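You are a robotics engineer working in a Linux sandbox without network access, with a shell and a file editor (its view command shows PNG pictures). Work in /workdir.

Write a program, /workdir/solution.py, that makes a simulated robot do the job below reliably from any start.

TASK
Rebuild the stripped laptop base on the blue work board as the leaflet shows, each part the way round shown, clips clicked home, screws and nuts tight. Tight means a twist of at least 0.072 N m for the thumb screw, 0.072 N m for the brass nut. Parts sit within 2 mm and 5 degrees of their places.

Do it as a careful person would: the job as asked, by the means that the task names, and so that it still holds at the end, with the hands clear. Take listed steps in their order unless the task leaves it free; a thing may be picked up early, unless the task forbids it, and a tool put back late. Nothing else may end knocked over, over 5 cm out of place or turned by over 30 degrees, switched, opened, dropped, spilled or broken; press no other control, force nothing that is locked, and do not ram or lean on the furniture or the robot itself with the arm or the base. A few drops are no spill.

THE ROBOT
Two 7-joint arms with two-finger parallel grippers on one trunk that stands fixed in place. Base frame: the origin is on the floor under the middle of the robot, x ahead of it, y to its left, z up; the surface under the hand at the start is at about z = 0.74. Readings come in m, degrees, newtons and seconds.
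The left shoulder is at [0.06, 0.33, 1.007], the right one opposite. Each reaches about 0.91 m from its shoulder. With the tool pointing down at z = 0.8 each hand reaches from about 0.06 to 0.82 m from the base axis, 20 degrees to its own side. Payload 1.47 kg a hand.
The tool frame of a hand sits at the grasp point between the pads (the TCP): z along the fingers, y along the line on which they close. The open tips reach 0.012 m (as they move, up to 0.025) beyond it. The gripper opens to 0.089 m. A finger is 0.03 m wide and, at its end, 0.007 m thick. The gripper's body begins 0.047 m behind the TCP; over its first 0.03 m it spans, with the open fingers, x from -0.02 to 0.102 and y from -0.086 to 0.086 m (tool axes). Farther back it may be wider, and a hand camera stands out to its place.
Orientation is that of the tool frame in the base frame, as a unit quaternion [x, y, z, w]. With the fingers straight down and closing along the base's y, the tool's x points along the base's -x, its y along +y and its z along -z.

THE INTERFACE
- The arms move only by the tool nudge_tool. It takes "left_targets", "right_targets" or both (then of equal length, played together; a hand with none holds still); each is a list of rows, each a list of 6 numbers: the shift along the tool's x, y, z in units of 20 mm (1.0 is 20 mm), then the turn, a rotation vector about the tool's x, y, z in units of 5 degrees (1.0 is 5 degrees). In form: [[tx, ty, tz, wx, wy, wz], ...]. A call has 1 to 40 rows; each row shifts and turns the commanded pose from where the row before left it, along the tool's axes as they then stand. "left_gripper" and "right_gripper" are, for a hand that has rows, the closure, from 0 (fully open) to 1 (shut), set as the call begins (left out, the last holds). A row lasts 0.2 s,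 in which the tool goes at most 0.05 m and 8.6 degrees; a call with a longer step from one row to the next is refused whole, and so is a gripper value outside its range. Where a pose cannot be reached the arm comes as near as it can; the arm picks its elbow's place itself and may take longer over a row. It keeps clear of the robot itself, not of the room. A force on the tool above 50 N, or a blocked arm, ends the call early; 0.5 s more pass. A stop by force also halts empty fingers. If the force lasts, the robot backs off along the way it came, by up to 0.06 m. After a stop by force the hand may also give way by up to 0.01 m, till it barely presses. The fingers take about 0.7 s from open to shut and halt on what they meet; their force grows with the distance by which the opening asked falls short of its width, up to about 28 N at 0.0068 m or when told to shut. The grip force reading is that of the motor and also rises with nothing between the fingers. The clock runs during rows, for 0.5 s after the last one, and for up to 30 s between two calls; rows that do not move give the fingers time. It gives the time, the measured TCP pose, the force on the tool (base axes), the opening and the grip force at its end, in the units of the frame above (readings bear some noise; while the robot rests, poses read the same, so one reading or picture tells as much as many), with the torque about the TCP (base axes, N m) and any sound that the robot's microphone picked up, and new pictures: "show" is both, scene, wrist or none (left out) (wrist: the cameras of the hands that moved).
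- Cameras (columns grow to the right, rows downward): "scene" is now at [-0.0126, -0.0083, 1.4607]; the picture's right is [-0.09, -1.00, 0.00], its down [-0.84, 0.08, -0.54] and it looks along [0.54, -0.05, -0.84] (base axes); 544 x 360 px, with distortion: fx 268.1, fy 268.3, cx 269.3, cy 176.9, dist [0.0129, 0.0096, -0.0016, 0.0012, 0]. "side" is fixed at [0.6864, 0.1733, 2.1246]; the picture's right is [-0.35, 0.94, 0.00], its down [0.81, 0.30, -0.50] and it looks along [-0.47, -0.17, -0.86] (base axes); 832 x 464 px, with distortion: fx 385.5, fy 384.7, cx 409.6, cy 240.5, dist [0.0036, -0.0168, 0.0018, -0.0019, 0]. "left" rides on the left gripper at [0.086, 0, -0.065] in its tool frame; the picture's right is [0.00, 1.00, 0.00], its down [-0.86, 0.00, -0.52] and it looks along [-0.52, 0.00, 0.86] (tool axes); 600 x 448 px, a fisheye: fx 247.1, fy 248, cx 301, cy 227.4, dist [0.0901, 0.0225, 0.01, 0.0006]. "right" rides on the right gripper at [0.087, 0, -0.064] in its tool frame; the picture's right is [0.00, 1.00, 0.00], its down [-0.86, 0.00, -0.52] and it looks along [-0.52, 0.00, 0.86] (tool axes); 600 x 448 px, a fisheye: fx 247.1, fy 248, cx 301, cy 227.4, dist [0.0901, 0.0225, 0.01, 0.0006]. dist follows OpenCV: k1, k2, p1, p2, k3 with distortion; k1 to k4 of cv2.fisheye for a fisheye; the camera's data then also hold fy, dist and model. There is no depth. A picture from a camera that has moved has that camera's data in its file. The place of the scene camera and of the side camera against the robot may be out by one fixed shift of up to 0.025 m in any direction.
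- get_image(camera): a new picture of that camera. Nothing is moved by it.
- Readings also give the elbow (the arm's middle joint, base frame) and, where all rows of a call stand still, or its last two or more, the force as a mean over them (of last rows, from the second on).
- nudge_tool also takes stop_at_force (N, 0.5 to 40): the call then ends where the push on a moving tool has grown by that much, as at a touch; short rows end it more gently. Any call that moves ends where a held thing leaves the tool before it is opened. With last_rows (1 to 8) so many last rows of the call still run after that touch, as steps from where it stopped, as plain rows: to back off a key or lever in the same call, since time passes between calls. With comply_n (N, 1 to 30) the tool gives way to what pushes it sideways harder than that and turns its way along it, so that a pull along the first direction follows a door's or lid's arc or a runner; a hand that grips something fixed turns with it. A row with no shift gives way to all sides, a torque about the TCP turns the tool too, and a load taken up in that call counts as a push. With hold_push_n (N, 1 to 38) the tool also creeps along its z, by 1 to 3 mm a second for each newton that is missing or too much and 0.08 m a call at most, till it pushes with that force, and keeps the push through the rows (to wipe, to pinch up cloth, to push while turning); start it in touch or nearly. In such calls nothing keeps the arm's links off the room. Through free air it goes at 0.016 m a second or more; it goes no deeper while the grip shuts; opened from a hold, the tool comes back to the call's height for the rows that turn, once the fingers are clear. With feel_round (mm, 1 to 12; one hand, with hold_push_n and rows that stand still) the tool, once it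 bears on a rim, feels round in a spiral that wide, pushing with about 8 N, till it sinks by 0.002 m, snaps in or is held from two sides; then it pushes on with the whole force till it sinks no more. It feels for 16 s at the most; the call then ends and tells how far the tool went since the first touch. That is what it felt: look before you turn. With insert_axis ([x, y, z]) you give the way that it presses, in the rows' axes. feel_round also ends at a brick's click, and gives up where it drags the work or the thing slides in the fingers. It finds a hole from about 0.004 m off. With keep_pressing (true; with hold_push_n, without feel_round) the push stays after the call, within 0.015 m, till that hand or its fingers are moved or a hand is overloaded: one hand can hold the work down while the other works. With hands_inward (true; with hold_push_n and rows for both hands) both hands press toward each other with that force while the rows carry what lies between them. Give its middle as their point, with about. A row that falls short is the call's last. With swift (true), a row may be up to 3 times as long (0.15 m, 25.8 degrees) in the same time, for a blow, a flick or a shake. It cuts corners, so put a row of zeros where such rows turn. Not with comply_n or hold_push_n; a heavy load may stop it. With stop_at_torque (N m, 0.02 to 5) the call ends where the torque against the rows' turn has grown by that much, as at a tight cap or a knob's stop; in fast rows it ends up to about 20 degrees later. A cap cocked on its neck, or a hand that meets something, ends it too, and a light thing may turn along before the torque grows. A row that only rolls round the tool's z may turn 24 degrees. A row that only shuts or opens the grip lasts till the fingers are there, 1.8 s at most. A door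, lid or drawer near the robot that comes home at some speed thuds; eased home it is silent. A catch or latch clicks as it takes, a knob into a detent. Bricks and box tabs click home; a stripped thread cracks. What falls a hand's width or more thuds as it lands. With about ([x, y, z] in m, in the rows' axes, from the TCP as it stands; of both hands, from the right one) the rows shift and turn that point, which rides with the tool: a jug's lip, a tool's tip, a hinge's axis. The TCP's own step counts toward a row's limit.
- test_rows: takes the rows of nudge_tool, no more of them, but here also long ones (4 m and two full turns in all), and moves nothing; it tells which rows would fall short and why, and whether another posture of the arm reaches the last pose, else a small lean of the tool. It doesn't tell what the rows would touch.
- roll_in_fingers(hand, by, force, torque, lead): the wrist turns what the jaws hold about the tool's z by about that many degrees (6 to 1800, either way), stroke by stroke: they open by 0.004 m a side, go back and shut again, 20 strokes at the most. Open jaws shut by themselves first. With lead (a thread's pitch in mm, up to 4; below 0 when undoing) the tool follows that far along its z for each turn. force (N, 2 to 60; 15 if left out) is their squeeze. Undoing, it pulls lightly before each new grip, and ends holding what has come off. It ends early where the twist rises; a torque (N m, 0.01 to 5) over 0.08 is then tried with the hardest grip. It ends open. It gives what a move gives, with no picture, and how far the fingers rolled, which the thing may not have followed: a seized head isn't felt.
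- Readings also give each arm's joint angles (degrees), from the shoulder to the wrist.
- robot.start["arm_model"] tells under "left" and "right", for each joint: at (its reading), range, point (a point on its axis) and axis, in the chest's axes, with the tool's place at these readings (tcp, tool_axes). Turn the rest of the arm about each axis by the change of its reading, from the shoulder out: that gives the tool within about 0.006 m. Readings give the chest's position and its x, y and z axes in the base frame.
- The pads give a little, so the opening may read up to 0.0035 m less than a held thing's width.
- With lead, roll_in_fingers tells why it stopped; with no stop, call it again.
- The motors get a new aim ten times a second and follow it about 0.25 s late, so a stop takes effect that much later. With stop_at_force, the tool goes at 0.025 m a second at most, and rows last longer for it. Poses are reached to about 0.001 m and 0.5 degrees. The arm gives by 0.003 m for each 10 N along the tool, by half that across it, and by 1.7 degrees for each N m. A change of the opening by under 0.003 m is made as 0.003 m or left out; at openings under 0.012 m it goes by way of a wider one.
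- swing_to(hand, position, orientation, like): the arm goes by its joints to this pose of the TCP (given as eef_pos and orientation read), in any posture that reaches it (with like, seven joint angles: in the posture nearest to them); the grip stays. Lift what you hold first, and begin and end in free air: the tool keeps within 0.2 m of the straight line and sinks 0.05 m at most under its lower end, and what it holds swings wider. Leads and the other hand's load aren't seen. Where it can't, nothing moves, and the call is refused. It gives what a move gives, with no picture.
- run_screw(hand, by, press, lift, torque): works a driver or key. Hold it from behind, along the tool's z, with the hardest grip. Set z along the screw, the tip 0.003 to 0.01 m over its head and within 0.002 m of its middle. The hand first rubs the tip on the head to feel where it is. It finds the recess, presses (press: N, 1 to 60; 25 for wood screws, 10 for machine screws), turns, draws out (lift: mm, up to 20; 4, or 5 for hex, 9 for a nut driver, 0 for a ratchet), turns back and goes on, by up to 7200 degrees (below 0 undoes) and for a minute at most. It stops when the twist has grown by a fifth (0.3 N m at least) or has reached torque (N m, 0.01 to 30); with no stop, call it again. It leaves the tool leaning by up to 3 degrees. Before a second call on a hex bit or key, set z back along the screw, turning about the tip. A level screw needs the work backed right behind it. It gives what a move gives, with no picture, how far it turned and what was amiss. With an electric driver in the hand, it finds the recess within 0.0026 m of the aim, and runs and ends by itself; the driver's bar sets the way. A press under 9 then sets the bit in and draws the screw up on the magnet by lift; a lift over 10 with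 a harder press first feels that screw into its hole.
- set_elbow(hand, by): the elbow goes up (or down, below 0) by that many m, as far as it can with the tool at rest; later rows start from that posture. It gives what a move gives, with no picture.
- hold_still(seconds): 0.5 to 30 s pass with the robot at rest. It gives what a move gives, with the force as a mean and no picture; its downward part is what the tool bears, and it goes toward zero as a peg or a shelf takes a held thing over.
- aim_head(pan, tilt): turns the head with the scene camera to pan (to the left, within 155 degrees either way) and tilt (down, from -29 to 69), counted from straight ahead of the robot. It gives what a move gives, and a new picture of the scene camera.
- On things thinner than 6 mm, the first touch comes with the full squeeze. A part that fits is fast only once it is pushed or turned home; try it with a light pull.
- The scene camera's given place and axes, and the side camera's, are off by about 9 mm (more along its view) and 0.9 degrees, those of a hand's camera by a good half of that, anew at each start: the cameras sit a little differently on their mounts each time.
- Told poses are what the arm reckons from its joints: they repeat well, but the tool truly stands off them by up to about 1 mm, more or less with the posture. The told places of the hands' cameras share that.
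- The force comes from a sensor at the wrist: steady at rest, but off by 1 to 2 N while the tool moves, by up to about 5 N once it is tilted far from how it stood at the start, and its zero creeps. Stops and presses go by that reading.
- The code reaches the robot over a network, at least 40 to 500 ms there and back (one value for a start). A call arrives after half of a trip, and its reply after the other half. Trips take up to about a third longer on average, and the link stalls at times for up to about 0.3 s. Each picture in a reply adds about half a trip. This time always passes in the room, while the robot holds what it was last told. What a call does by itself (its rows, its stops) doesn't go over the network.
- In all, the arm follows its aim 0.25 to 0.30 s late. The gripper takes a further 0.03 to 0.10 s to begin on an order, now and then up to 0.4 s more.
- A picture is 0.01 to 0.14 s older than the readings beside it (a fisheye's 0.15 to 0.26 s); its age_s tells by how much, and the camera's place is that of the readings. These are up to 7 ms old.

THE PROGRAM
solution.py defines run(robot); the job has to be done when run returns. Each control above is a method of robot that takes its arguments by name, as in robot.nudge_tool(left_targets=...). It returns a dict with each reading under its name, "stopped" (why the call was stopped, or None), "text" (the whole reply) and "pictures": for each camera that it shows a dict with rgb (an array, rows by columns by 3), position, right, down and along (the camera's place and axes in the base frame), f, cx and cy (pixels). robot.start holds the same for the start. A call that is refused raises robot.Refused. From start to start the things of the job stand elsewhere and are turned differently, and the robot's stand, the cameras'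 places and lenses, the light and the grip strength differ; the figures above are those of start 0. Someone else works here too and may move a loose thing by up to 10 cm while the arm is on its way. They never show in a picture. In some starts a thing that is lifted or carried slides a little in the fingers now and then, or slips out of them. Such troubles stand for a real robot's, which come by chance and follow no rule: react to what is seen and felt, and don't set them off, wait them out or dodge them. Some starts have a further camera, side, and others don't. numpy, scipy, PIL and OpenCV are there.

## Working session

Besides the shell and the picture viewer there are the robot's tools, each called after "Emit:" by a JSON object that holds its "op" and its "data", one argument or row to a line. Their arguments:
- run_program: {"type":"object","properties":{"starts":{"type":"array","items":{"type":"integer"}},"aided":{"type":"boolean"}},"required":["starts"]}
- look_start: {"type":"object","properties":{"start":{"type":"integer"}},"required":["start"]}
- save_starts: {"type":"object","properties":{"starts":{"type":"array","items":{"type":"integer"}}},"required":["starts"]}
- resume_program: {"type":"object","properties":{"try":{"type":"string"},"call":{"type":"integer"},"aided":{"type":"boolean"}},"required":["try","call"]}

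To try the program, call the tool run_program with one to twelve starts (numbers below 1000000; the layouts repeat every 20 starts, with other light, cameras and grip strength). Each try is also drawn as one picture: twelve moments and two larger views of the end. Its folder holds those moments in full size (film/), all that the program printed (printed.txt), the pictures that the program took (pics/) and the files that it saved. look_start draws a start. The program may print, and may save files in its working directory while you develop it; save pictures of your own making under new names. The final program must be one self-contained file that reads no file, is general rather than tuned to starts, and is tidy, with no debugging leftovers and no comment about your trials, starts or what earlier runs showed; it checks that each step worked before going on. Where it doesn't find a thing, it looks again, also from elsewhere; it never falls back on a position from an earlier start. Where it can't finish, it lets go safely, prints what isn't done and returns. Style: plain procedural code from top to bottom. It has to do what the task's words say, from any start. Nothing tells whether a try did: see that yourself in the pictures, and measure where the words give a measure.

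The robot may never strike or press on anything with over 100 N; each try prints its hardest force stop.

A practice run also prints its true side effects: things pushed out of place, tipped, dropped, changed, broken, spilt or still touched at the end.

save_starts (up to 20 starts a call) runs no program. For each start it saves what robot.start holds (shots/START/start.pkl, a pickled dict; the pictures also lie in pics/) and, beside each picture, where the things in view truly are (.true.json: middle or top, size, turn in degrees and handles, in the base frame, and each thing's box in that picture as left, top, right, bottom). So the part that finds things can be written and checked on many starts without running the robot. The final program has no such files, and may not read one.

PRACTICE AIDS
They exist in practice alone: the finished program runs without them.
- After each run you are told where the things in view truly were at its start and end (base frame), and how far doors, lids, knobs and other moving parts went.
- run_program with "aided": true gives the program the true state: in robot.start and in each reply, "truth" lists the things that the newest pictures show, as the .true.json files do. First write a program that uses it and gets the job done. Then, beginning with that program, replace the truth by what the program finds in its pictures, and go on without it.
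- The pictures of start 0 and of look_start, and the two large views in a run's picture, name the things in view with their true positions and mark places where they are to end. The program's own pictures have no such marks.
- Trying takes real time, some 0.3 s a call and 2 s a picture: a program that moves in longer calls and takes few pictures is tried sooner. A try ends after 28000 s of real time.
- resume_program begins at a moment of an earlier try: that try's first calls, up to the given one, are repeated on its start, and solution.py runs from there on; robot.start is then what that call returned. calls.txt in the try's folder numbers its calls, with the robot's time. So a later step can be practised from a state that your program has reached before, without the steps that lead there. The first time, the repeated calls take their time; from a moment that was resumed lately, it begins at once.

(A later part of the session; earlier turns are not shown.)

```bash
cd /workdir/dev; sed -n 300,530p p9_handle.py; cat z_run.py e_run.py devhead.py
```

```text
            stay(hand, 3, hold_push_n=force + 1, feel_round=2.5)
            note("felt", offset(), reading(hand, "force"))
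            stay(hand, 3, hold_push_n=1)
            note("eased", offset(), reading(hand, "force"))
        landed = offset()[2, 3] <= landing or world["snapped"]
        thing["fast"] = name in THREADED and landed and holds(plan) and start_thread(hand)
        if not holds(plan) or landed and (name != "nut" or thing["fast"]):
            release(plan)
            thing["pose"] = seat_of(step) @ turned
            return True
    thing["upended"] = name == "nut" and landed
    lay_down(thing, plan, seat_of(step))
    return False


def seated(thing, step, height=None):
    """Whether a part lies in its seat, or so near that pressing or screwing brings it home."""
    name, error = thing["name"], inverse(seat_of(step)) @ thing["pose"]
    twist = 0 if name in ROUND else wrap(yaw_of(error), 180 if name in TURNS else 360)
    height = height or (4.5 if name in THREADED else 3.5 if name in PRESSES else 2)
    return (math.hypot(*error[:2, 3]) <= (2 if name in CLIPPED else 1.6) and -3 < error[2, 3] <= height
            and abs(twist) <= 3.5 and tilt_of(error) <= 7)


def inspect(thing, step, hand):
    """Looks from two sides at a part under the hand, and notes its pose. Tells whether the pictures show it clearly."""
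    name, views = thing["name"], [look_at(hand, thing)]
    travel(hand, above(hand, thing, upright(hand, thing["pose"][:3, 3], easy_wrist(hand))), FULL_GAP, height=62)
    views.append(look_at(hand, thing))
    refit_host(step, views, [(SHAPES[name], thing["pose"])])
    sighting = rated(name, thing["pose"], views, [2, 2, 2, 2, 2, 3], (8, 4, 2, 1.5))
    note("CHECK", name, inverse(seat_of(step)) @ sighting["pose"], sighting["agreement"], sighting["rating"], true_place(name, sighting["pose"]))
    if sighting["agreement"] < 0.3 or sighting["rating"] < 1:
        return False
    thing["pose"] = sighting["pose"]
    return True


def over_seat(step, hand, bearing, gap, height):
    """The pose with the fingertips at a height over a seat and closing along a bearing, the easier way round."""
    poses = [seat_of(step) @ shift(0, 0, height + tip_length(gap)) @ turn("z", bearing + 90 + flip) @ DOWN for flip in (0, 180)]
    return min(poses, key=lambda pose: effort(hand, pose))


def press(step, hand, stages):
    """Presses a part down with the fingertips, harder at each stage of force and stride, till it snaps in."""
    bearing, gap, top = PRESSES[step[0]]
    pose = over_seat(step, hand, bearing, gap, top)
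    start = pushed(hand, pose, -4)
    travel(hand, start @ shift(0, 0, -6), gap, 3, 62)
    for force, stride in stages:
        if not world["snapped"]:
            move({hand: [start, pushed(hand, pose, 36)]}, stride=stride, stop_at_force=force)
            note("pressed", force, (tool_pose(hand) - pose)[:3, 3], reading(hand, "force"))
    withdraw(hand, 24, 2)


def run_down(hand, point, strokes):
    """Turns a screw or nut between the fingertips by long strokes of the wrist, till it resists. Returns how far."""
    turned = 0
    for _ in range(strokes):
        roll(hand, point, 310, 19)
        reply = roll(hand, point, 50, 10, stop_at_torque=0.1)
        note("stroke", present_wrist_angle(hand), tool_pose(hand)[:3, 3] - point, gap_of(hand), reading(hand, "force"), reading(hand, "moment"))
        turned += 310 - present_wrist_angle(hand)
        if reply["stopped"] or gap_of(hand) < 10.6:
            break
    return turned


def set_round_head(hand, point, wrist, gap, offset=0):
    """Lowers the open fingertips round a screw or nut till they nearly touch what stands beside it. Returns the point reached."""
    travel(hand, upright(hand, point + [0, 0, 18], wrist) @ shift(offset, 0, 0), gap, 3, 62)
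    touched = move({hand: [upright(hand, point - [0, 0, 2], wrist) @ shift(offset, 0, 0)]}, stride=2, stop_at_force=3)["stopped"]
    note("set", touched, tool_pose(hand)[2, 3] - point[2], reading(hand, "force"), reading(hand, "joint angles"))
    return np.r_[point[:2], max(tool_pose(hand)[2, 3] + 0.8, point[2] + 0.2) if touched else point[2] + 1]


def free_sweep(hand, point):
    """The offset and the wrist angles of the longest stroke round a point that the edges of the fingertips have room for."""
    wrists, sweeps = np.arange(40, 321, 3), []
    for offset in (9, -9):
        tips = np.array([carry(upright(hand, point, wrist) @ shift(offset, 0, 0), finger_points(10, 16.5, 0)) for wrist in wrists])
        free = (highest_near(tips, built(), 1) < tips[..., 2] + 0.8).all(1)
        sweeps += [(offset, part) for part in np.split(np.where(free, wrists, 0), np.flatnonzero(np.diff(free)) + 1) if part[0]]
    return max(sweeps, key=lambda sweep: len(sweep[1]), default=(9, wrists[:1]))


def tighten_by_edges(step, hand):
    """Tightens a screw that has a tall neighbour, by short strokes with the edges of the fingertips. Tells whether it is tight."""
    point, stops = seat_of(step)[:3, 3] + [0, 0, 5 + tip_length(12)], 0
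    offset, wrists = free_sweep(hand, point)
    wrists = wrists[:32]
    note("sweep", offset, wrists[0], wrists[-1])
    point = set_round_head(hand, point, np.median(wrists), 16.5, offset)
    for _ in range(40):
        roll(hand, point, wrists[-1], 16.5, offset)
        note("back", present_wrist_angle(hand), reading(hand, "force"), reading(hand, "moment"))
        stopped = "torque grew" in roll(hand, point, wrists[0], 10, offset, stop_at_torque=0.12)["text"]
        note("edge", wrists[-1] - present_wrist_angle(hand), (tool_pose(hand) @ shift(-offset, 0, 0))[:3, 3] - point, gap_of(hand), reading(hand, "force"), reading(hand, "moment"))
        stops = stops + 1 if stopped and (not stops or wrists[-1] - present_wrist_angle(hand) < 40) else 0
        if stops == 2 or gap_of(hand) < 10.6:
            break
    measure_twist(hand, point, offset)
    return stops == 2


def tighten_by_rolling(hand, point):
    """Turns a screw or nut till it is tight, and tries that once more from another side. Tells whether it is.

    If it resists too soon, the fingertips may have caught on something beside it, and they go a little higher."""
    turned, stops, doubts = 0, 0, 2
    for wrist in (200, 150) * 3:
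        if not stops:
            turned += run_down(hand, point, 8 if turned < 700 else 2)
        roll(hand, point, wrist, 19)
        text = ask("roll_in_fingers", hand=hand, by=120, force=25, torque=0.12, lead=0.05)["text"]
        note("rolled", turned, tool_pose(hand)[:3, 3] - point, gap_of(hand), reading(hand, "force"), reading(hand, "joint angles"))
        rolled = re.search(r"fingers rolled: (-?[\d.]+)", text)
        stops = (2 if stops and float(rolled[1]) < 30 else 1) if rolled and "twist" in text else 0
        if stops and turned < 700 and doubts:
            point, stops, doubts = point + [0, 0, 0.4], 0, doubts - 1
        if stops == 2 or "nothing" in text:
            break
    return stops == 2


def tighten(step, hand):
    """Screws home a screw or nut that stands on its thread. Tells whether it is tight."""
    seat = seat_of(step)
    swept = carry(seat, [(*point, 0) for radius in (12, 18, 24) for point in arc(0, 0, radius, 0, 355, 72)])
    height = max(heights_under(swept, built()).max() - seat[2, 3], 4)
    point = set_round_head(hand, seat[:3, 3] + [0, 0, height + tip_length(12)], easy_wrist(hand), 19)
    if height > 6.6 or DEV.get("edge"):
        run_down(hand, point, DEV.get("edge", 3))
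        let_go_of_head(hand)
        tight = tighten_by_edges(step, hand)
    else:
        tight = tighten_by_rolling(hand, point)
    let_go_of_head(hand)
    measure_by_rolling(hand, point, height)
    return tight


def let_go_of_head(hand):
    set_gap(hand, 16.5)
    withdraw(hand, 20)


def secure(thing, step, hand):
    """Looks whether a part is in its seat, and presses or screws it home. Tells whether it is home."""
    name, fast = thing["name"], thing.pop("fast", False)
    if not (fast and name in THREADED or inspect(thing, step, hand) and seated(thing, step)):
        return False
    if name in THREADED:
        return tighten(step, hand) or tighten(step, hand)
    if name in CLIPPED:
        if not world["snapped"]:
            press(step, hand, ((26, 3), (38, 2), (40, 4)))
        thing["loose_in_seat"] = not (world["snapped"] or fast and seated(thing, step, 1))
    elif name in PRESSES and not seated(thing, step, 1):
        press(step, hand, ((8, 2),))
        thing["loose_in_seat"] = not (inspect(thing, step, hand) and seated(thing, step, 1.6))
    return not thing.get("loose_in_seat")


def in_seat(thing, step):
    """Whether a part that is found at its seat needs no more than pressing or screwing home."""
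    loose = thing.pop("loose_in_seat", False)
    thing["fast"] = thing.get("fast") and math.dist(thing["pose"][:2, 3], seat_of(step)[:2, 3]) < 5
    return thing["fast"] or seated(thing, step) and not loose


def next_part(step, leads):
    """The loose part for a step: the nearest to its seat, unless that has often been missed. None if there is none.

    While fewer parts of the kind are known than are needed, it takes up one of the leads."""
    def loose():
        return [thing for thing in world["things"] if thing["name"] == step[0] and not thing.get("fitted")]

    needed = sum(later[0] == step[0] for later in STEPS[STEPS.index(step):])
    if sum(thing["misses"] < 3 for thing in loose()) < needed:
        world["things"] += [{**lead, "guessed": True} for lead in itertools.islice(leads, 1)]
    return min(loose(), key=lambda thing: math.dist(thing["pose"][:2, 3], seat_of(step)[:2, 3]) + 1000 * (thing["misses"] // 3), default=None)


def move_part(thing, step, plan):
    """Takes a part, and puts it on its seat or where it is better had. Returns the hand that seated it, or None."""
    if thing["name"] in DRAGGED and thing["rating"] > 2.5 and thing["fumbles"] >= 2 - plan["crowded"]:
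        drag(thing, plan["hand"])
        return None
    if not take(thing, plan):
        return None
    if plan["purpose"] == "hand over":
        plan = hand_over(thing, plan, seat_of(step))
    if plan and plan["purpose"] == "move":
        lay_down(thing, plan, seat_of(step))
    elif plan and put(thing, step, plan):
        return plan["hand"]
    return None


def do_step(step):
    """Finds a part and fits it, beginning anew from wherever it lies if something goes wrong. Tells whether it did."""
    name, leads = step[0], look_for(step[0], seat_of(step)[:3, 3])
    world.update(snapped=False, upset=False, failed=[])
    for _ in range(30):
        thing = next_part(step, leads)
        if thing is None:
            return False
        plan = approach(thing, seat_of(step))
        if plan is None:
            world["things"] = all_but(thing)
            if not thing.get("guessed"):
                leads = look_for(name, middle_of(name, thing["pose"]))
            continue
        hand = plan["hand"] if in_seat(thing, step) else move_part(thing, step, plan)
        if hand and secure(thing, step, hand):
            thing["fitted"] = True
            return True
    return False


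def run(robot):
    world.update(robot=robot, readings=dict(robot.start), mounts={}, rays={}, aims={}, failed=[], upset=False, snapped=False)
    steps = list(STEPS)
    if take_stock():
        while steps and do_step(steps[0]):
            steps.pop(0)
    if "board" in world:
        for hand in HANDS:
            park(hand)
    print("Not done: " + ", ".join(step[0] for step in steps) if steps else "All parts are fitted.")
STATES={0: 'eJztXQdUE9nfpSN2LOjaV6nqiix20TeAf0dBwVUURAEDBBMIBFMUFBFdEdCsNaiABbAhFqyri6svLrp2XWysBRVUFBFid234TRKKDpnJzIRw/M4xniPJzPu9uffd+8rvZZLEGSXbrNZTPuZKbSUm4XxxhEgoVTw34rFDRFKJRYQ4PDK6T0AQX8DuEy7mibgsgYAVLZU0DRCwg/gRQpFAHCSSrpJKjJUlpRLTiGBVkVVSd714qat+oDRBOl5q667vbuRutEjKMZUYB4uiI9mKIIOQQdKkRNV5Q4m+k9TDw8PtM/ZQ/ueuJ5IGJrnG3T55pPJ5aB8IOx9p2SO8DA7YXbx4Tsw9mO3jOuHhk4nIm7zemdc/y8Fy5zN7B44NAyPk90+h66JgRHzrwI8vC+FJca8d23vEgIvPMm39sDivzeWbXvHKwH6fbXoJ1r/I9Egfz4AUgyExFnCnc0RSjgnHTMGL0+RrVq0xnPd7XO/a/b9IAC81P7R/Shl8tsex17KUe/Cf1YO8g/tPRLIn35ScwHBavJ6f1sQUgcv3+65ZFT8fVKznb7vf9zmsXJ//t11pLPw9a1KbTCwuxW758elTykAq5/QHuNCdEk6xxIjFDVdoKDEJYXF57GCpHyaKMIIVGYk9T5KY8FjRfLEIE0diFMgSslVqR7DC2VKOlcQoko8dIiMZlbXK/Q1Gwr2z9+HnSziwJP6qzTAnZ/B+b+dB+amxyIEjq7khEg64ffDQdEU5G1bskMoWQ+GPllNnT3s7QWZfmfzPdQdnmFX624bpPYeCjoFvEj5j5Sa5JYuvCRMQSmKYCFgibsR0KYq0vDHogssCO4kZa7qAzQ5nR4ikKHjU/ATHwE+GtQBXJMJYJ2LW5gqFbKGCtWmIODyQp3wulpiIOFg9QqyNbDnWWEtwbCRm4SxuRCCfJQiWcmzJWmKG1YrTHzHkS1L6R815MBZOWnojtTTWB4xsh649Gj4f2Z7T6dfuZWMB2F54tRIr9+D12fMJU53hGP+XATc6zZLt27nvSFGMD8xe3WnZu+nOYPnY1KmfsHJBo0OPnzpLrSU49ihiLvrouLeiD6cvCh72uL/COfbAF3Q5jhhNFTFToTgyki8Q/T+gJTER8nncYIUuCnuaRvAF4SyeUI0xTdwNVbiXV9eQpBg6sOtVvz6keg2JrpiEO38IF68JL8FxqOLB44ZzRWqBxyth9518XvHwQIaGYI8SFwT/WlXdvSp4/RBltaZBfB5fLFD6Fuuz3IgwKce3+h9bYswOns5WnlSjtKHqwu1Dqi5wvuqC1RdS2kpTlIxeFFHbUYvCK6qIShRJaXPrJ2PCTVMUmf465EYTpXa6qUNJHEXU45RRRljfDmLxWAJs/ue0lBgEOny5AohRswJw1deXLsIKMGgVmm6W6dLNZK3SAIrLdOnmeuNGESUz3Uh9SbUPwK+i9jAgR9GUSEOYkoycDoVDGsKUWnOjiVI73dTaS5OV6yw+qJuSJkxmqwVmpiQj1wDCIbo0Zb1xo4iSmW6k9mK2WsBMyVasWwURbIG69XCj6oW8jAgy0RRPNMoSGZ2oIYmmWaKRjsxsigwsOJinLpUm9U+cpaw6wQ3mirF2ylKskb7cJeG0UbNCajRhBHw0beh4RLlQkphGCrgRisQ3Sczi/Px1EhjIwlJiQbSGJPBpTrODjyvlYNqZz4O9VsTDo1tsbfiJSeCax+3DRgsXIH+u6B+YcyMeLMrPntUIk3pmcNtf+m9eBIs/GJecdQtFzL12uG10S4LTuuxa17t0ETh5de3121h9w49MybnjQz23bS7mD++wvFiZ2/pcuNB1MIsz/Cs+xsEC7ky2BjZhHDsrRQpq8+TYCgcjH5jsYaB36fIoWHpqdSf98nnIjcixWRPveAO73MZDeFg5j+Ez4y93S4TjoyZWtCqchoBbn9cOCRoNxr6LHu7ULRE0XfnHjXCsH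Pg3JfGIF3U2bQPm/5S0xl7B5nHnuVbj2n7EsTEMYUVo4AL7Dey5+D853GC26nzFiXS4t3VrfqreOujwudnVTuli5FbGyPyh59NBzIumLOkHOSyeOz9rRgtfmOx08vX1vHmyFJe8Nm3kadCPn3PbwT8Y3pyEmpd/lIPiGbY7W02lzqUNVz/fk/evgsujJo6CtI4PcFzMOGyWqJtQmZuSMpL3/m8W+kkOAkYvDPTsJADLl+SPXP05BSyfs2v8SoNZiM3FfuMLTEXQ4n9pexdgHsr3XukSf3cl6NFuQ1FUO6FszJIJGYalKbBdlufumZUr4e478ZlvP8jB76fceugV0thHYRXl/NP1k4LRfc+XRis67fuaEQf5f8ADVe6YcNyo7JTMq/x6nM6tJN8pmYc7n1upfpYgAkhwXDUX/UK8RXJ6J1o0W9oLeRndZjfKskHwr1X1fL1FwvFRbOn5frErwplCvh9SNFtVG/a/svbqWsnnvKooGb0oohaiFoXXTfPaQT03TWsH9dx0u1hnzI0mSu10U4eSOIqoX1FYrDODiYuS6dKUZOQaQDiZLk1Zb9woomSmG6m9qFqZzrYGM5i4MUinpiQjp0PhkIYwpdbcaKLUTje19tJkZSbbGsxgMpv0mZmSjFwDCIfo0pT1xo0iSma6kdqL2aSv2NYIXaWvp0e2o0GElmh2JxpgiTxO1IZEMyzRIEfms9BUtSSp7GaEZihCs0I3Y39cG/0TeHWY/eJ+qq2K0O3Ysbq7FEYhfFa4hrSx5d5Co2fv5XC7jdW9ZHtvwP7UumDhhwy4Z5hp1+emM5HKvIU3b3QbC+PWBoW1xkag/e9557ofXAp7z73YNrcgFLna4d3dU58yoIVh3vHHG5dC6bimg03ey0H5Vn3pu8k0kvrGHoXd3+9TpI0PfAO6Ttz7BpcIm4Szw/kad1xcona1b4ldfuszt+IWLadC494fegyP2gRL9574/OyVCMl9zd/adbw/CNpjW1KBufCagUX7RdPDgezakmPju4yTee/fNIM9axOInzDLZNvrcLjA99Q2Y6y+JOTxtPBU6nRa+SDbUtxHKXdcVm58mvS6/dd0Qq0MMTFJqZSkOo3+E7u0BL7ef2yoN2z9aGFC6qRMeNvAbvTp5yJkUeD9A1MQb9DL1+++Yltm0LW5jgt6XR8+wDN659QiF2RYqqd5yqRMcPdgzKBhYc1gbI4f+xhW380mI9C7a2hQcZv5uI9JlJKK8431743v00vovwlJ6CT0XrgRykXDrQ9euMnZpR5vfSBL6JeeU+yYDkR+VV7PEsG/VtWjbUKviraq2p8dWFMrldHeSsYkqm4LUYvC66Z51lTPjdrcjuem22UqY26MUDLVTR1K4iiifkVhmaoNzJooGT1yOOE0mJKMXAMIJ6MTVYebhhapN260UNLVjdReV< truncated 99701 characters >/ClrATzil9E+Pj4SqW13oeZ11zOw+Zz9bNNBSthh/YzO7YNWwD73XTPimw5CXJbZzu15cCnsUpo0at3jVHikzf5s9KMSnCh9Maf9ZNq8uodknV8nqfWNV3GQcM2bmCb4v5AaKpPqcFi/5Nd33+YpgWRL9tIt41HQ1Cgya8qCDLBmvu3VrbOnI8f/HdN0/FQUJihA3YIDShADVhZ5zU4El1Y1z9pwfDq6dl0vj+l70+AUB79x1x0Xw9k5f4QnfFAC6zt/hSb40CY26UnAJTvbxt+IPZ23ZAh3SD7OYTk6Hfbc99CCda+KoGfW04LAmCdwrCNc4dJFCueNc3+SVxCL3M0YvTol+gloNp5/mo+1y39w3MnKOhXAqYs5jt2iUPve3Z9cHaSAozcrLX0WzwTr+3Bqd/msBLkFBxsWT6LNy3ib28INjRt941XqMvEOa/hWnMNMBWyOrr8Ay/VNdrkzuAjK7/Td91H5BNYZuHVsHcckmLlo24IWG6cj24ffP5v2/An4/a8rkdnuRfB4F98ht5MWQNsnw3c73w5CVnRzzZrdXQIOZIfWiKq5FL5+9fh4FsYsfNZeblv6zMpmOzXJ+Pe7KXav36PewWwJjpmFRMrn6I4fXZoV+T2QK0HpxMJ/++8cC1Zfjrm1hH0c1rh5ouCzcxSy+dBfbbnXgqF9xP3M8VhcKDq4U2mVnwhzljo88bsqRs5n7VaumnIcRKXMWeu5MQmcy4w/Phzrb0fajl2txtP4pvT4vMOnXK+pp9aWTY0OuY/H/yllCUfMjdDBpnd6blZ8ai5syuq88O6kXBgybPeMwzeUMGFTvTWSzTFIf37OWE5kAjh2cHWfd6VKWGIX++lAz1ywysPPOWOPL7IhJ1tkj5VLX6x81vpiFFwknHj5yoFc0DzUzjdkCW1XuXzeURbU2vqbq4o294mIzRfjJl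e+zsm1acwL7l6bhdD8/p6pnsOLYeCWW6envS6GBW8aRWQPmYlk95zxZY3vYrCxwbGtm98UwwCkp/M5j2Jw4FaCdHvXcCSj8OaVep8xXvkHfdNq+UDhPtGynV2WgU8+gdH9F9Dmte7fAwmpBUbf8RrgeUsSvwcfDcPYup6X8R/2CF3sooSKxRYRZWAuuPUCbHYbfRbeO5qw5ZJ0BtK/TfzdJu4L4M0N21J3YQT6nssqzGmdCGq6n+pTq3MwEt3M5FyD38/CXdNfNBu4OBlMiHzZR+SiBLbPuSevOFCXn5Fb7v2j9Rqo/0xWra4H0duZX7lw5WYBItWTPxpnvdLprML9bWqrNkljes9bNyPDE4Q/O7gV3u0HshtE/fFGNBtZXv/d032rPOGBo2VdPmPt8g7viOZsGgXdH9jml370Rps3fdqq5bN+MHHzNN6VDaPAOBF/j6pdYZudA1Jl1DjJ5CaB3HAVZLkZhy0UShSeRnLTMD5H9UYmt2SLQ/xDRIFcobqJqZAbJFW/M2ZLFX4KexYCLpbMbZE3hoXa2b85smhSJxZqFpaV/1v/aSxkksdoVR0LXsUq7N8cZSFjeJoSNOCa+tgdGzIxO3QqV9WVqjeUW6jGxkLK33DVpX5G5aV+sd+Vam9bs6JtUKbOtr5oRVuErC2GMkzED5VWoATb8jQ0wNUWqnctWRVjyqVSnTF2VX+Lk54scG243Pb3//izwKV0u5orjWWa6p3Rw9v2QUtZ4MrmwCNve+9mgcsmOXsfW7/TVF+Xei98NULAAkelBwUz391igYvq7iZTqi7Ykfq4aPt8FjgkaNhiZPgUFvjrzAfb3ZISjKQpO5IvqeBYAfnbG/j8exKFdy4lngtzY4ESx8O1n9on4zju23lhRvzu2yyY8+BU8wb3D7Gg8q+NyrQdXTXVd7uX/nH1/H8x6xcDW01Em7Jg+LwuxrWG7VdXwyenfTcmHOnIAneMZe2H/rYBGyHTxikYoXLroQV+nMQgzFo1zKOxoWra615JM3dN57Cv5sPXUhaoQM6Vm0uE/ECummWS5sWVm0g5YQrN6OzqM65ugBc2OpxEriJnJAusfr/lxqMBg7hyS6lIJPRnR3K/jlDFeLDg8PLrVFxZA2M47uos+D1KUIGyovTb+HJl2KzgT+WpJ5rApLaRkVqWI+aq1cRCB7Uq1ydrgYY+MsW1fMb1/V31q1f+ZiHeCer5xUI4s4tY2xpEcwVmmn5+4lkmqPMN4tc5BMmnmPZqmHaWgwlrEguecG0eAz1iWeAcaFDP7KCxxjqlQ6M/D62vh1Xfej3v4752LHAhqv+NWQF7NdXXNFpkwUufWn/p5vEYqx5Ro+/SLDNK1Tff3Wpz4cEUFryiiof2ZSxwrPscbE73xRg2+saw8gQDP0ywkmmyha2XeWMzTVamug6O4eVIE2wWBGLVfTudiNqARYnH5yz8RZdaaawvVsyMkvJ5Dm+pQoiYpakuTS+FuRN9WfAGt8vlo+z6LHg6dHnyyLtumuobb8Zj83cutsdHvNZt+nPsV7Vqrv11XiEBIy69yP74nXQFrTQMKyaXoE25fL8bltctW3eN6MECsV0La9tNC+cK2n0bla+TCuBn8Y+z5uukqsCgE5kMm1VBYq6Ep0iUdfsf++xMGQ=='}
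LIMIT=3000
PLANS={0:[0,7,9,"DEV[\"edge\"]=7",8], 2:[0,7,9,10,11,14,15,16,17], 3:[7,10,11,"DEV[\"edge\"]=7",12,"DEV[\"edge\"]=0",9],
4:[7,"fake_flip(10)",10,"fake_flip(14)",14,"fake_flip(17)",17,15,16], 5:["show_underside(16)","fake_flip(4)",4,"fake_flip(5)",5,"fake_flip(1)",1,2,3],
8:[1.0,0,1,2,3,4,5,6,0.0,7], 9:[0,1,3,7,1.0,10,14,15,16,17,18], 12:[0,2,3,7,"DEV[\"loose\"]=1",1.0,8,10,11,12,13],
13:[3,1,7,2.0,16,17,14,10], 14:[3,7,"DEV[\"loose\"]=1",1.0,9,8,10,16,17], 15:[0,3,2.0,4,5,6,1,2], 16:[7,"fake_flip(17)",17,"fake_flip(14)",14,"fake_flip(10)",10,1.0,15,16]}
def run(robot):
    begin(robot)
    L = list(STATES)[0] if len(PLANS) == 1 and STATES else layout(robot)
    begin(robot, STATES.get(L)); world["layout"] = L
    try:
        if L not in STATES:
            if not take_stock(): print("NO STOCK"); return
            save_state("stock")
        elif world.pop("fresh", None):
            for hand in HANDS: swing(hand, parking_pose(hand, 180 - 140 * side_of(hand), 200))
        for i in PLANS[L]:
            if isinstance(i, str): exec(i); continue
            if isinstance(i, float): DEV["p"] = i; continue
            note("STEP", i, STEPS[i][0]); ok = do_step(STEPS[i]); save_state(i)
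            if not ok: print("FAILED", i, STEPS[i][0]); note("FAILED", i)
            if not ok and i in (7, 10, 11): break
        for hand in HANDS: park(hand)
        note("END")
    except Exception:
        traceback.print_exc()

import pickle, time, traceback, zlib, base64
np.set_printoptions(precision=2, suppress=True, linewidth=200)
DEV = {"calls": 0, "pics": 0, "t0": time.time(), "keys": set()}
def show(x):
    if isinstance(x, np.ndarray) and x.shape == (4, 4): return f"[{x[:3,3]} r{rotation_of(x).round(1)}]"
    if isinstance(x, (float, np.floating)): return f"{x:.2f}"
    return str(x)
def note(*items):
    with open("log.txt", "a") as f: f.write(f"{DEV['calls']:4d} p{DEV['pics']:03d} {world['readings']['time']:6.1f} " + " ".join(show(x) for x in items) + "\n")
_ask = ask
def ask(control, **arguments):
    DEV["calls"] += 1
    if time.time() - DEV["t0"] > LIMIT: note("TIME LIMIT"); raise TimeoutError("dev time limit")
    reply = _ask(control, **arguments)
    with open("replies.txt", "a") as f: f.write(f"#{DEV['calls']} {control} { {k: (len(v) if 'targets' in k else v) for k, v in arguments.items()} }\n{reply['text']}\n")
    if "truth" in reply: DEV["truth"] = reply["truth"]
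    odd = [l for l in reply["text"].splitlines() if not l.startswith(("time", "left_", "right_", "chest", "head pan", "left joints", "right joints", "taken")) and "as much as was asked" not in l and l.strip()]
    if odd and control != "get_image": note("   !!", control, " | ".join(odd)[:300])
    return reply
_look = look
def look(camera):
    view = _look(camera)
    DEV["pics"] += 1
    keep = {k: v for k, v in view.items() if k not in ("picture", "tones", "usual")}
    keep["png"] = cv2.imencode(".png", view["picture"].astype(np.uint8))[1]
    keep["things"] = world.get("things"); keep["truth"] = DEV.pop("truth", None); DEV["last"] = keep["truth"]; keep["gap"] = gap_of(camera) if camera in HANDS else 0
    pickle.dump(keep, open(f"p{DEV['pics']:03d}.pkl", "wb"))
    return view
def save_state(tag):
    pickle.dump({**{k: v for k, v in world.items() if k not in ("robot", "rays", "readings")}, "dev": dict(DEV), "arm_model": world["readings"]["arm_model"]}, open(f"state_{tag}.pkl", "wb"))
    note("STATE", tag, "real", round(time.time() - DEV["t0"]))
def begin(robot, state=None):
    world.update(robot=robot, readings=dict(robot.start), mounts={}, rays={}, aims={}, failed=[], upset=False, snapped=False)
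    if state:
        state = pickle.loads(zlib.decompress(base64.b64decode(state)))
        DEV.update(state.pop("dev"), t0=time.time()); world["readings"].setdefault("arm_model", state.pop("arm_model")); world.update(state)
def layout(robot):
    things = robot.start.get("truth") or []
    things = things["things"] if isinstance(things, dict) else things
    seen = [np.array(t["centre"][:2]) * 1000 for t in things]
    costs = [sum(min(30, min(math.dist(p, q) for q in SPOTS[L])) for p in seen) for L in range(20)]
    note("LAYOUT", int(np.argmin(costs)), np.sort(costs)[:3], len(seen))
    return int(np.argmin(costs))
SPOTS={0:[(281,273),(312,243),(314,-292),(335,-152),(335,-64),(335,38),(351,-508),(382,252),(410,-315),(418,265),(425,125),(452,357),(485,-466),(487,357),(510,135),(558,-370)],1:[(245,301),(248,181),(269,430),(270,-175),(285,-52),(285,36),(285,138),(321,-434),(360,-215),(368,365),(375,225),(385,-335),(386,306),(460,235),(474,423),(508,-270)],2:[(412,364),(413,-204),(420,-397),(423,209),(435,-102),(435,-14),(435,88),(468,-459),(510,-265),(518,315),(525,175),(532,358),(575,375),(610,185),(632,429),(658,-320)],3:[(392,-202),(435,48),(435,136),(435,238),(437,472),(440,-98),(452,-328),(455,354),(460,542),(518,465),(525,325),(540,-317),(564,511),(610,335),(629,496),(658,-170)],4:[(223,189),(250,-70),(254,327),(266,414),(285,-2),(285,86),(285,188),(306,-351),(334,-176),(338,359),(368,415),(375,275),(408,479),(434,-359),(460,285),(508,-220)],5:[(324,327),(381,-164),(385,-2),(385,86),(385,188),(390,-321),(395,434),(468,415),(475,275),(486,-177),(501,-365),(501,513),(556,406),(560,285),(575,468),(608,-220)],6:[(279,-44),(293,339),(313,-295),(335,48),(335,136),(335,238),(362,549),(364,-206),(404,504),(410,-115),(418,465),(425,325),(455,442),(510,335),(511,496),(558,-170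)],7:[(401,-122),(401,326),(406,-330),(435,-2),(435,86),(435,188),(440,495),(510,-165),(518,415),(524,-328),(525,275),(529,533),(576,490),(604,440),(610,285),(658,-220)],8:[(327,-153),(330,292),(330,450),(344,-377),(365,-121),(385,-2),(385,86),(385,188),(425,440),(426,242),(466,-258),(468,415),(475,275),(560,285),(570,504),(608,-220)],9:[(317,339),(328,-426),(371,247),(385,-102),(385,-14),(385,88),(386,324),(393,208),(404,-444),(460,-265),(468,315),(471,-375),(475,175),(485,415),(560,185),(608,-320)],10:[(386,-238),(392,193),(405,319),(435,-52),(435,36),(435,138),(449,427),(469,-387),(510,-295),(510,-215),(518,365),(525,225),(538,294),(610,235),(658,-270),(660,440)],11:[(227,-415),(257,285),(262,402),(285,-52),(285,36),(285,138),(313,437),(314,-416),(331,-246),(364,295),(368,365),(375,225),(389,-384),(449,454),(460,235),(508,-270)],12:[(321,28),(335,-216),(354,435),(358,283),(385,-2),(385,86),(385,188),(414,502),(460,-307),(460,-165),(468,415),(475,275),(546,492),(560,285),(582,434),(608,-220)],13:[(233,-417),(247,-44),(285,-152),(285,-64),(285,38),(311,276),(342,-525),(360,-315),(368,265),(369,-399),(375,125),(387,357),(398,196),(460,135),(480,249),(508,-370)],14:[(329,-367),(329,319),(342,83),(385,-52),(385,36),(385,138),(391,410),(416,-295),(418,-211),(458,-431),(468,365),(475,225),(526,313),(532,457),(560,235),(608,-270)],15:[(373,289),(413,-298),(435,-52),(435,36),(435,138),(440,387),(450,439),(482,-419),(485,-215),(517,-349),(518,365),(525,225),(609,248),(613,454),(641,421),(658,-270)],16:[(385,-323),(392,36),(425,-428),(426,183),(435,-152),(435,-64),(435,38),(472,97),(481,355),(510,-315),(518,265),(525,125),(540,-403),(561,351),(610,135),(658,-370)],17:[(375,-225),(384,285),(435,-52),(435,36),(435,138),(444,419),(469,254),(470,-347),(499,-432),(508,-212),(518,365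),(525,225),(557,467),(587,405),(610,235),(658,-270)],18:[(275,230),(293,-330),(295,-240),(306,418),(335,48),(335,136),(335,238),(354,-162),(375,-246),(376,525),(418,465),(425,325),(463,499),(491,411),(510,335),(558,-170)],19:[(276,-259),(293,35),(304,333),(320,-464),(323,-233),(335,-102),(335,-14),(335,88),(339,368),(385,238),(410,-265),(418,315),(425,175),(464,258),(510,185),(558,-320)]}
_bring = bring
def bring(thing, plan, pose):
    rng = DEV.setdefault("rng", np.random.default_rng(int(abs(thing["pose"][0, 3]) * 1000)))
    hand = plan["hand"]
    if DEV.get("drops", 0) < 1 or tilt_of(pose @ DOWN) > 20 or plan["purpose"] != "put": return _bring(thing, plan, pose)
    DEV["drops"] -= 1
    move({hand: [aim_of(hand) @ shift(0, 0, -12)]}, stride=4)
    if not still_held(thing, plan): return False
    if wound_up(hand) or flipped(hand): unwind(hand)
    stops = skimming(pose, thing, plan)
    inside = [i for i, s in enumerate(stops) if np.all(np.abs((inverse(world["base"]["pose"]) @ s)[:2, 3]) < [120, 165])] or [len(stops) - 1]
    k = max(int(rng.choice(inside)) - 1, 1)
    move({hand: stops[:k]}, stride=25)
    move({hand: stops[k:k + 2] or stops[-1:]}, {hand: min(plan["width"] + 8, FULL_GAP)}, stride=12, rest=1)
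    note("DROPPED", thing["name"], (inverse(world["base"]["pose"]) @ tool_pose(hand) @ plan["grip"])[:3, 3])
    return still_held(thing, plan)
_do_step = do_step
def do_step(step):
    DEV["drops"] = int(DEV.get("p", 0))
    return _do_step(step)
def fake_flip(i):
    """Turns a part over by the hand-over, to practise on it."""
    step = STEPS[i]; name = step[0]; note("FLIP", name); world.update(upset=False, failed=[])
    thing = next_part(step, iter(())); plan = approach(thing, seat_of(step))
    if plan is None: return
    corners = corners_of(SHAPES[name]); top = corners[:, 2].max() + corners[:, 2].min()
    F = shift(0, 0, top) @ turn("x", 180); keep = SHAPES[name]
    SHAPES[name] = [dict(s, corners=carry(F, s["corners"]), middle=carry(F, s["middle"]), normals=s["normals"] @ F[:3, :3].T, limits=s["limits"] + (s["normals"] @ F[:3, :3].T) @ F[:3, 3],
        edges=[(carry(F, e[0]), carry(F, e[1]), F[:3, :3] @ e[2], F[:3, :3] @ e[3], e[4]) for e in s["edges"]]) for s in keep]
    try:
        thing["pose"] = thing["pose"] @ F
        plan = plan_grasp(thing, seat_of(step), [plan["hand"]]); hand = plan["hand"]
        note("flip plan", plan["purpose"], plan["held"], plan["cost"])
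        travel(hand, plan["tool"] @ shift(0, 0, -19), plan["gap"], height=62)
        if plan["purpose"] == "hand over": move_part(thing, step, plan)
    finally:
        SHAPES[name] = keep; thing["pose"] = thing["pose"] @ F
    DEV["upset"] = True; save_state(f"flip{i}")
_next_part = next_part
def next_part(step, leads):
    if DEV.pop("upset", None): world["upset"] = True
    return _next_part(step, leads)
def show_underside(i):
    step = STEPS[i]; thing = next_part(step, iter(())); plan = approach(thing, seat_of(step)); note("SHOW", step[0])
    if plan and take(thing, plan):
        giver = plan["hand"]; taker = other_hand(giver)
        if bring(thing, plan, shift(430, 0, level_of_board() + 190) @ turn("z", 90 * side_of(giver)) @ DOWN @ turn("y", 90)):
            travel(taker, tool_pose(giver) @ shift(0, 0, 90) @ turn("x", 180) @ shift(-45, 0, 0), FULL_GAP); look(taker); park(taker)
            lay_down(thing, plan, seat_of(step))
def measure_twist(hand, point, offset):
    set_gap(hand, 16.5); stay(hand, 2); f0, m0 = reading(hand, "force"), reading(hand, "moment")
    set_gap(hand, 10); out = []
    for angle in (0, 3, 3):
        play({hand: [aim_of(hand)] + [aim_of(hand) @ shift(-offset, 0, 0) @ turn("z", angle * k / 2) @ shift(offset, 0, 0) for k in (1, 2)]})
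        f, m = reading(hand, "force") - f0, reading(hand, "moment") - m0
        out.append((m[2], (m + np.cross((tool_pose(hand)[:3, 3] - point) / 1000, f))[2]))
    note("TWIST", np.ravel(out) * 100)
def measure_by_rolling(hand, point, height):
    if DEV.get("edge") and height < 6.6:
        point = set_round_head(hand, point - [0, 0, 0.5], 200, 19); roll(hand, point, 200, 19)
        for torque in (0.08, 0.12): ask("roll_in_fingers", hand=hand, by=120, force=25, torque=torque, lead=0.05)
        let_go_of_head(hand)
_tighten = tighten
def tighten(step, hand):
    if DEV.get("loose"): return True
    return _tighten(step, hand)
TRUE_NAMES = {'speaker':'laptop speaker','mainboard':'laptop mainboard'}
def true_place(name, pose):
    things = DEV.get("last") or []
    things = things["things"] if isinstance(things, dict) else things
    near = [t for t in things if name in t["name"] and "base" not in t["name"]]
    if not near: return ""
    t = min(near, key=lambda t: math.dist(np.array(t["centre"]) * 1000, pose[:3, 3]))
    o = OFFS[world["layout"]]
    return f"TRUE {np.array(t['centre']) * 1000 - [490 + o[0], -80 + o[1], 751]} yaw {t.get('yaw')} tilt {t.get('tilt')}"
OFFS={0:(0,0),1:(-50,100),11:(-50,100),2:(100,50),3:(100,200),4:(-50,150),5:(50,150),8:(50,150),12:(50,150),6:(0,200),18:(0,200),7:(100,150),9:(50,50),10:(100,100),15:(100,100),17:(100,100),13:(-50,0),14:(50,100),16:(100,0),19:(0,50)}
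```

```bash
cd /workdir/dev; cat data.py; cat lg.sh rg.sh; cat ed.py; cat mkrun.py | cut -c1-250; ls ../runs | tail -30
```

```text
import sys,glob,pickle,time,json,re; sys.path.insert(0,'/workdir/dev')
import core
from core import *
import view as V
np.set_printoptions(precision=2,suppress=True,linewidth=170)
O={0:(0,0),1:(-50,100),11:(-50,100),2:(100,50),3:(100,200),4:(-50,150),5:(50,150),8:(50,150),12:(50,150),6:(0,200),18:(0,200),7:(100,150),9:(50,50),10:(100,100),15:(100,100),17:(100,100),13:(-50,0),14:(50,100),16:(100,0),19:(0,50)}
def true_base(s): return shift(490+O[s%20][0],-80+O[s%20][1],751)
def begin(start):
    world.clear(); world.update(readings=dict(start),mounts={},rays={},aims={},failed=[],upset=False,snapped=False)
def load(run,pat='v*.pkl'):
    out=[]
    for f in sorted(glob.glob(f'/workdir/runs/{run}/{pat}')):
        p,r=pickle.load(open(f,'rb')); world['readings'].update(r); n=f.split('/')[-1][:-4]
        v=make_view(n.split('_')[-1],p); v['name']=n; v['rgb']=p['rgb']; out.append(v)
    return out
def overlay(view,items,c,size,N=300,g=0.75):
    p=dict(view,rgb=view['picture'].astype(np.uint8),position=view['pose'][:3,3]/1000,right=view['pose'][:3,0],down=view['pose'][:3,1],along=view['pose'][:3,2])
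    c=np.array(c)/1000; size/=1000
    im=V.fv(p,c,size,size/N,g); o,ex,ey,n=V.facing(p,c,size,size/N); d=c-p['position']; d/=np.linalg.norm(d)
    for solids,pose in items:
        pts=carry(pose,outline(solids,pose,view)[0])/1000
        r=pts-p['position']; q=p['position']+r*((c-p['position'])@d/(r@d))[:,None]-o
        for u,v in zip(q@ex/(ex@ex),q@ey/(ey@ey)):
            if 0<=u<n-1 and 0<=v<n-1: im[int(v+.5),int(u+.5)]=(255,0,255)
    return im
NAMES={'laptop speaker':'speaker','red port card':'port card','orange switch card':'switch card','laptop mainboard':'mainboard','socket processor':'processor','laptop heat sink':'heat sink','laptop fan':'fan','power jack':'jack','small drive':'drive','thumb screw':'screw','brass nut':'nut','laptop memory':'memory','radio card':'radio card','clock cell':'cell','long battery':'battery'}
def truth(s):
    out=[]
    for f in glob.glob(f'/workdir/shots/{s%20}/pics/*.true.json'):
        for t in json.load(open(f))['things']:
            n=[v for k,v in NAMES.items() if k in t['name'] or t['name'].endswith(v)]
            if n and not any(o[0]==n[0] and math.dist(o[1],np.array(t['centre'])*1000)<3 for o in out): out.append((n[0],np.array(t['centre'])*1000,t.get('yaw'),t.get('tilt')))
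    return out
def box_middle(name,pose):
    c=corners_of(SHAPES[name]); return carry(pose,(c.min(0)+c.max(0))/2)
def survey008(s):
    M=pickle.load(open('/workdir/dev/mounts008.pkl','rb')); run=f'008_start{s}'; begin(pickle.load(open(f'/workdir/runs/{run}/start.pkl','rb')))
    for h in HANDS: world['mounts'][h]=M[s,h][0]
    return load(run),M[s,'left'][1]
def pic(run,n):
    k=pickle.load(open(f'/workdir/runs/{run}/p{n:03d}.pkl','rb')); rgb=cv2.imdecode(k['png'],1)
    v=dict(k,picture=rgb.astype(np.float32),rgb=rgb,name=f'p{n}'); v['tones']=tones_of(v['picture'])
    world.setdefault('rays',{})
    if v['camera'] not in world['rays']: world['rays'][v['camera']]=lines_of_sight(v)
    return v
def raw(run,ns,cols=2,scale=1.0,g=0.75,crop=None):
    ims=[]
    for n in ns:
        r,n=(n if isinstance(n,tuple) else (run,n))
        im=V.gam(pic(r,n)['rgb'],g)
        if crop: im=im[crop[1]:crop[3],crop[0]:crop[2]]
        im=cv2.resize(im,None,fx=scale,fy=scale,interpolation=cv2.INTER_CUBIC); cv2.putText(im,f'{r} p{n}',(5,15),0,0.5,(255,255,0)); ims.append(im)
    V.sheet(ims,cols)
def setw(run,v):
    st=pickle.load(open(f'/workdir/runs/{run}/state_stock.pkl','rb'))
    world.update(board=st['board'],things=list(v['things'] or st['things']),mounts=st['mounts'],readings={'arm_model':st['arm_model']})
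    world['base']=[t for t in world['things'] if t['name']=='base'][0]
def logl(run): return open(f'/workdir/runs/{run}/log.txt').read().splitlines()
def wire(v,items,c,size,N=420,g=0.6):
    p=dict(v,rgb=v['picture'].astype(np.uint8),position=v['pose'][:3,3]/1000,right=v['pose'][:3,0],down=v['pose'][:3,1],along=v['pose'][:3,2])
    c=np.array(c)/1000; size/=1000
    im=V.fv(p,c,size,size/N,g).copy(); o,ex,ey,n=V.facing(p,c,size,size/N); d=c-p['position']; d/=np.linalg.norm(d)
    for solids,pose,col in items:
        for s in solids:
            for e in s['edges']:
                if not e[4]: continue
                r=carry(pose,np.array([e[0],e[1]]))/1000-p['position']
                if (r@d).min()<0.01: continue
                q=p['position']+r*((c-p['position'])@d/(r@d))[:,None]-o
                uv=np.c_[q@ex/(ex@ex),q@ey/(ey@ey)]
                cv2.line(im,tuple((uv[0]*16).astype(int)),tuple((uv[1]*16).astype(int)),col,1,cv2.LINE_AA,4)
    return im
# lg.sh RUN STEP [max lines] [width] [extra exclude]
awk -v s="STEP $2 " 'index($0,s){p=1} p{print} p&&/STATE/{exit}' /workdir/runs/$1/log.txt | grep -v -E "examined|elbow|${5:-zzzz}" | sed -E 's/ +/ /g; s/\[ /[/g; s/ \]/]/g; s/^ //; s/nudge_tool //; s/hand out of reach, approached as far as the arm can/OOR/; s/\(1 is at the shoulder\)//; s/the commanded pose is.*//; s/tool went since the first touch/went/' | head -n ${3:-40} | cut -c1-${4:-170}
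# rg.sh RUN FROM TO [width] [exclude]
grep -v -E "examined|elbow|!! .* stops so far: [0-9]+, the hardest at [0-9]+ N$|${5:-zzzz}" /workdir/runs/$1/log.txt | awk -v a="$2" -v b="$3" '$1>=a && $1<=b' | sed -E 's/ +/ /g; s/\[ /[/g; s/ \]/]/g; s/^ //; s/nudge_tool //; s/hand out of reach, approached as far as the arm can/OOR/; s/the commanded pose is.*//; s/stopped in row [0-9]+ \((left|right) hand\): //; s/\.0\b//g; s/127\.[0-9]/127/g' | cut -c1-${4:-140}
import re
def sub(f,a,b):
    s=open(f).read(); assert s.count(a)==1,(f,s.count(a),a[:60]); open(f,'w').write(s.replace(a,b))
def fun(f,name,new):
    s=open(f).read(); i=s.index(f'\ndef {name}(')+1; m=re.search(r'\n\n\n(?=\S)',s[i:]); j=i+m.start() if m else len(s.rstrip())
    open(f,'w').write(s[:i]+new.strip('\n')+s[j:] if new else s[:i]+s[j+3:])
"""python mkrun.py 'plan dict or ALL' [states: L=path ...] -> e_run.py   (L f: fresh start with a saved stock)"""
import sys,pickle,zlib,base64
plans=sys.argv[1]; states={}; limit=int(sys.argv.pop(2))
if plans=='ALL': plans='{L: list(range(19)) for L in range(20)}'
for a in sys.argv[2:]:
    L,p=a.split('='); st=pickle.load(open('/workdir/runs/'+p,'rb'))
    st['dev']={k:st['dev'][k] for k in ('calls','pics')}
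    if 'stock' in p and L.endswith('f'): st['dev']={'calls':0,'pics':0}; st['fresh']=True; [t.update(misses=0,fumbles=0) for t in st['things']]; st['aims']={}
    states[int(L.rstrip('f'))]=base64.b64encode(zlib.compress(pickle.dumps(st))).decode()
open('/workdir/dev/e_run.py','w').write(f"""STATES={states!r}
LIMIT={limit}
PLANS={plans}
def run(robot):
    begin(robot)
    L = list(STATES)[0] if len(PLANS) == 1 and STATES else layout(robot)
    begin(robot, STATES.get(L)); world["layout"] = L
    try:
        if L not in STATES:
            if not take_stock(): print("NO STOCK"); return
            save_state("stock")
        elif world.pop("fresh", None):
            for hand in HANDS: swing(hand, parking_pose(hand, 180 - 140 * side_of(hand), 200))
        for i in PLANS[L]:
            if isinstance(i, str): exec(i); continue
            if isinstance(i, float): DEV["p"] = i; continue
            note("STEP", i, STEPS[i][0]); ok = do_step(STEPS[i]); save_state(i)
            if not ok: print("FAILED", i, STEPS[i][0]); note("FAILED", i)
            if not ok and i in (7, 10, 11): break
        for hand in HANDS: park(hand)
        note("END")
    except Exception:
        traceback.print_exc()
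""")
013_start108
013_start109
013_start112
013_start113
013_start114
013_start115
014_start120
014_start122
014_start123
014_start124
014_start125
014_start128
014_start129
014_start132
014_start133
014_start134
014_start135
014_start136
015_start120
015_start122
015_start123
015_start124
015_start125
015_start128
015_start129
015_start132
015_start133
015_start134
015_start135
015_start136
```

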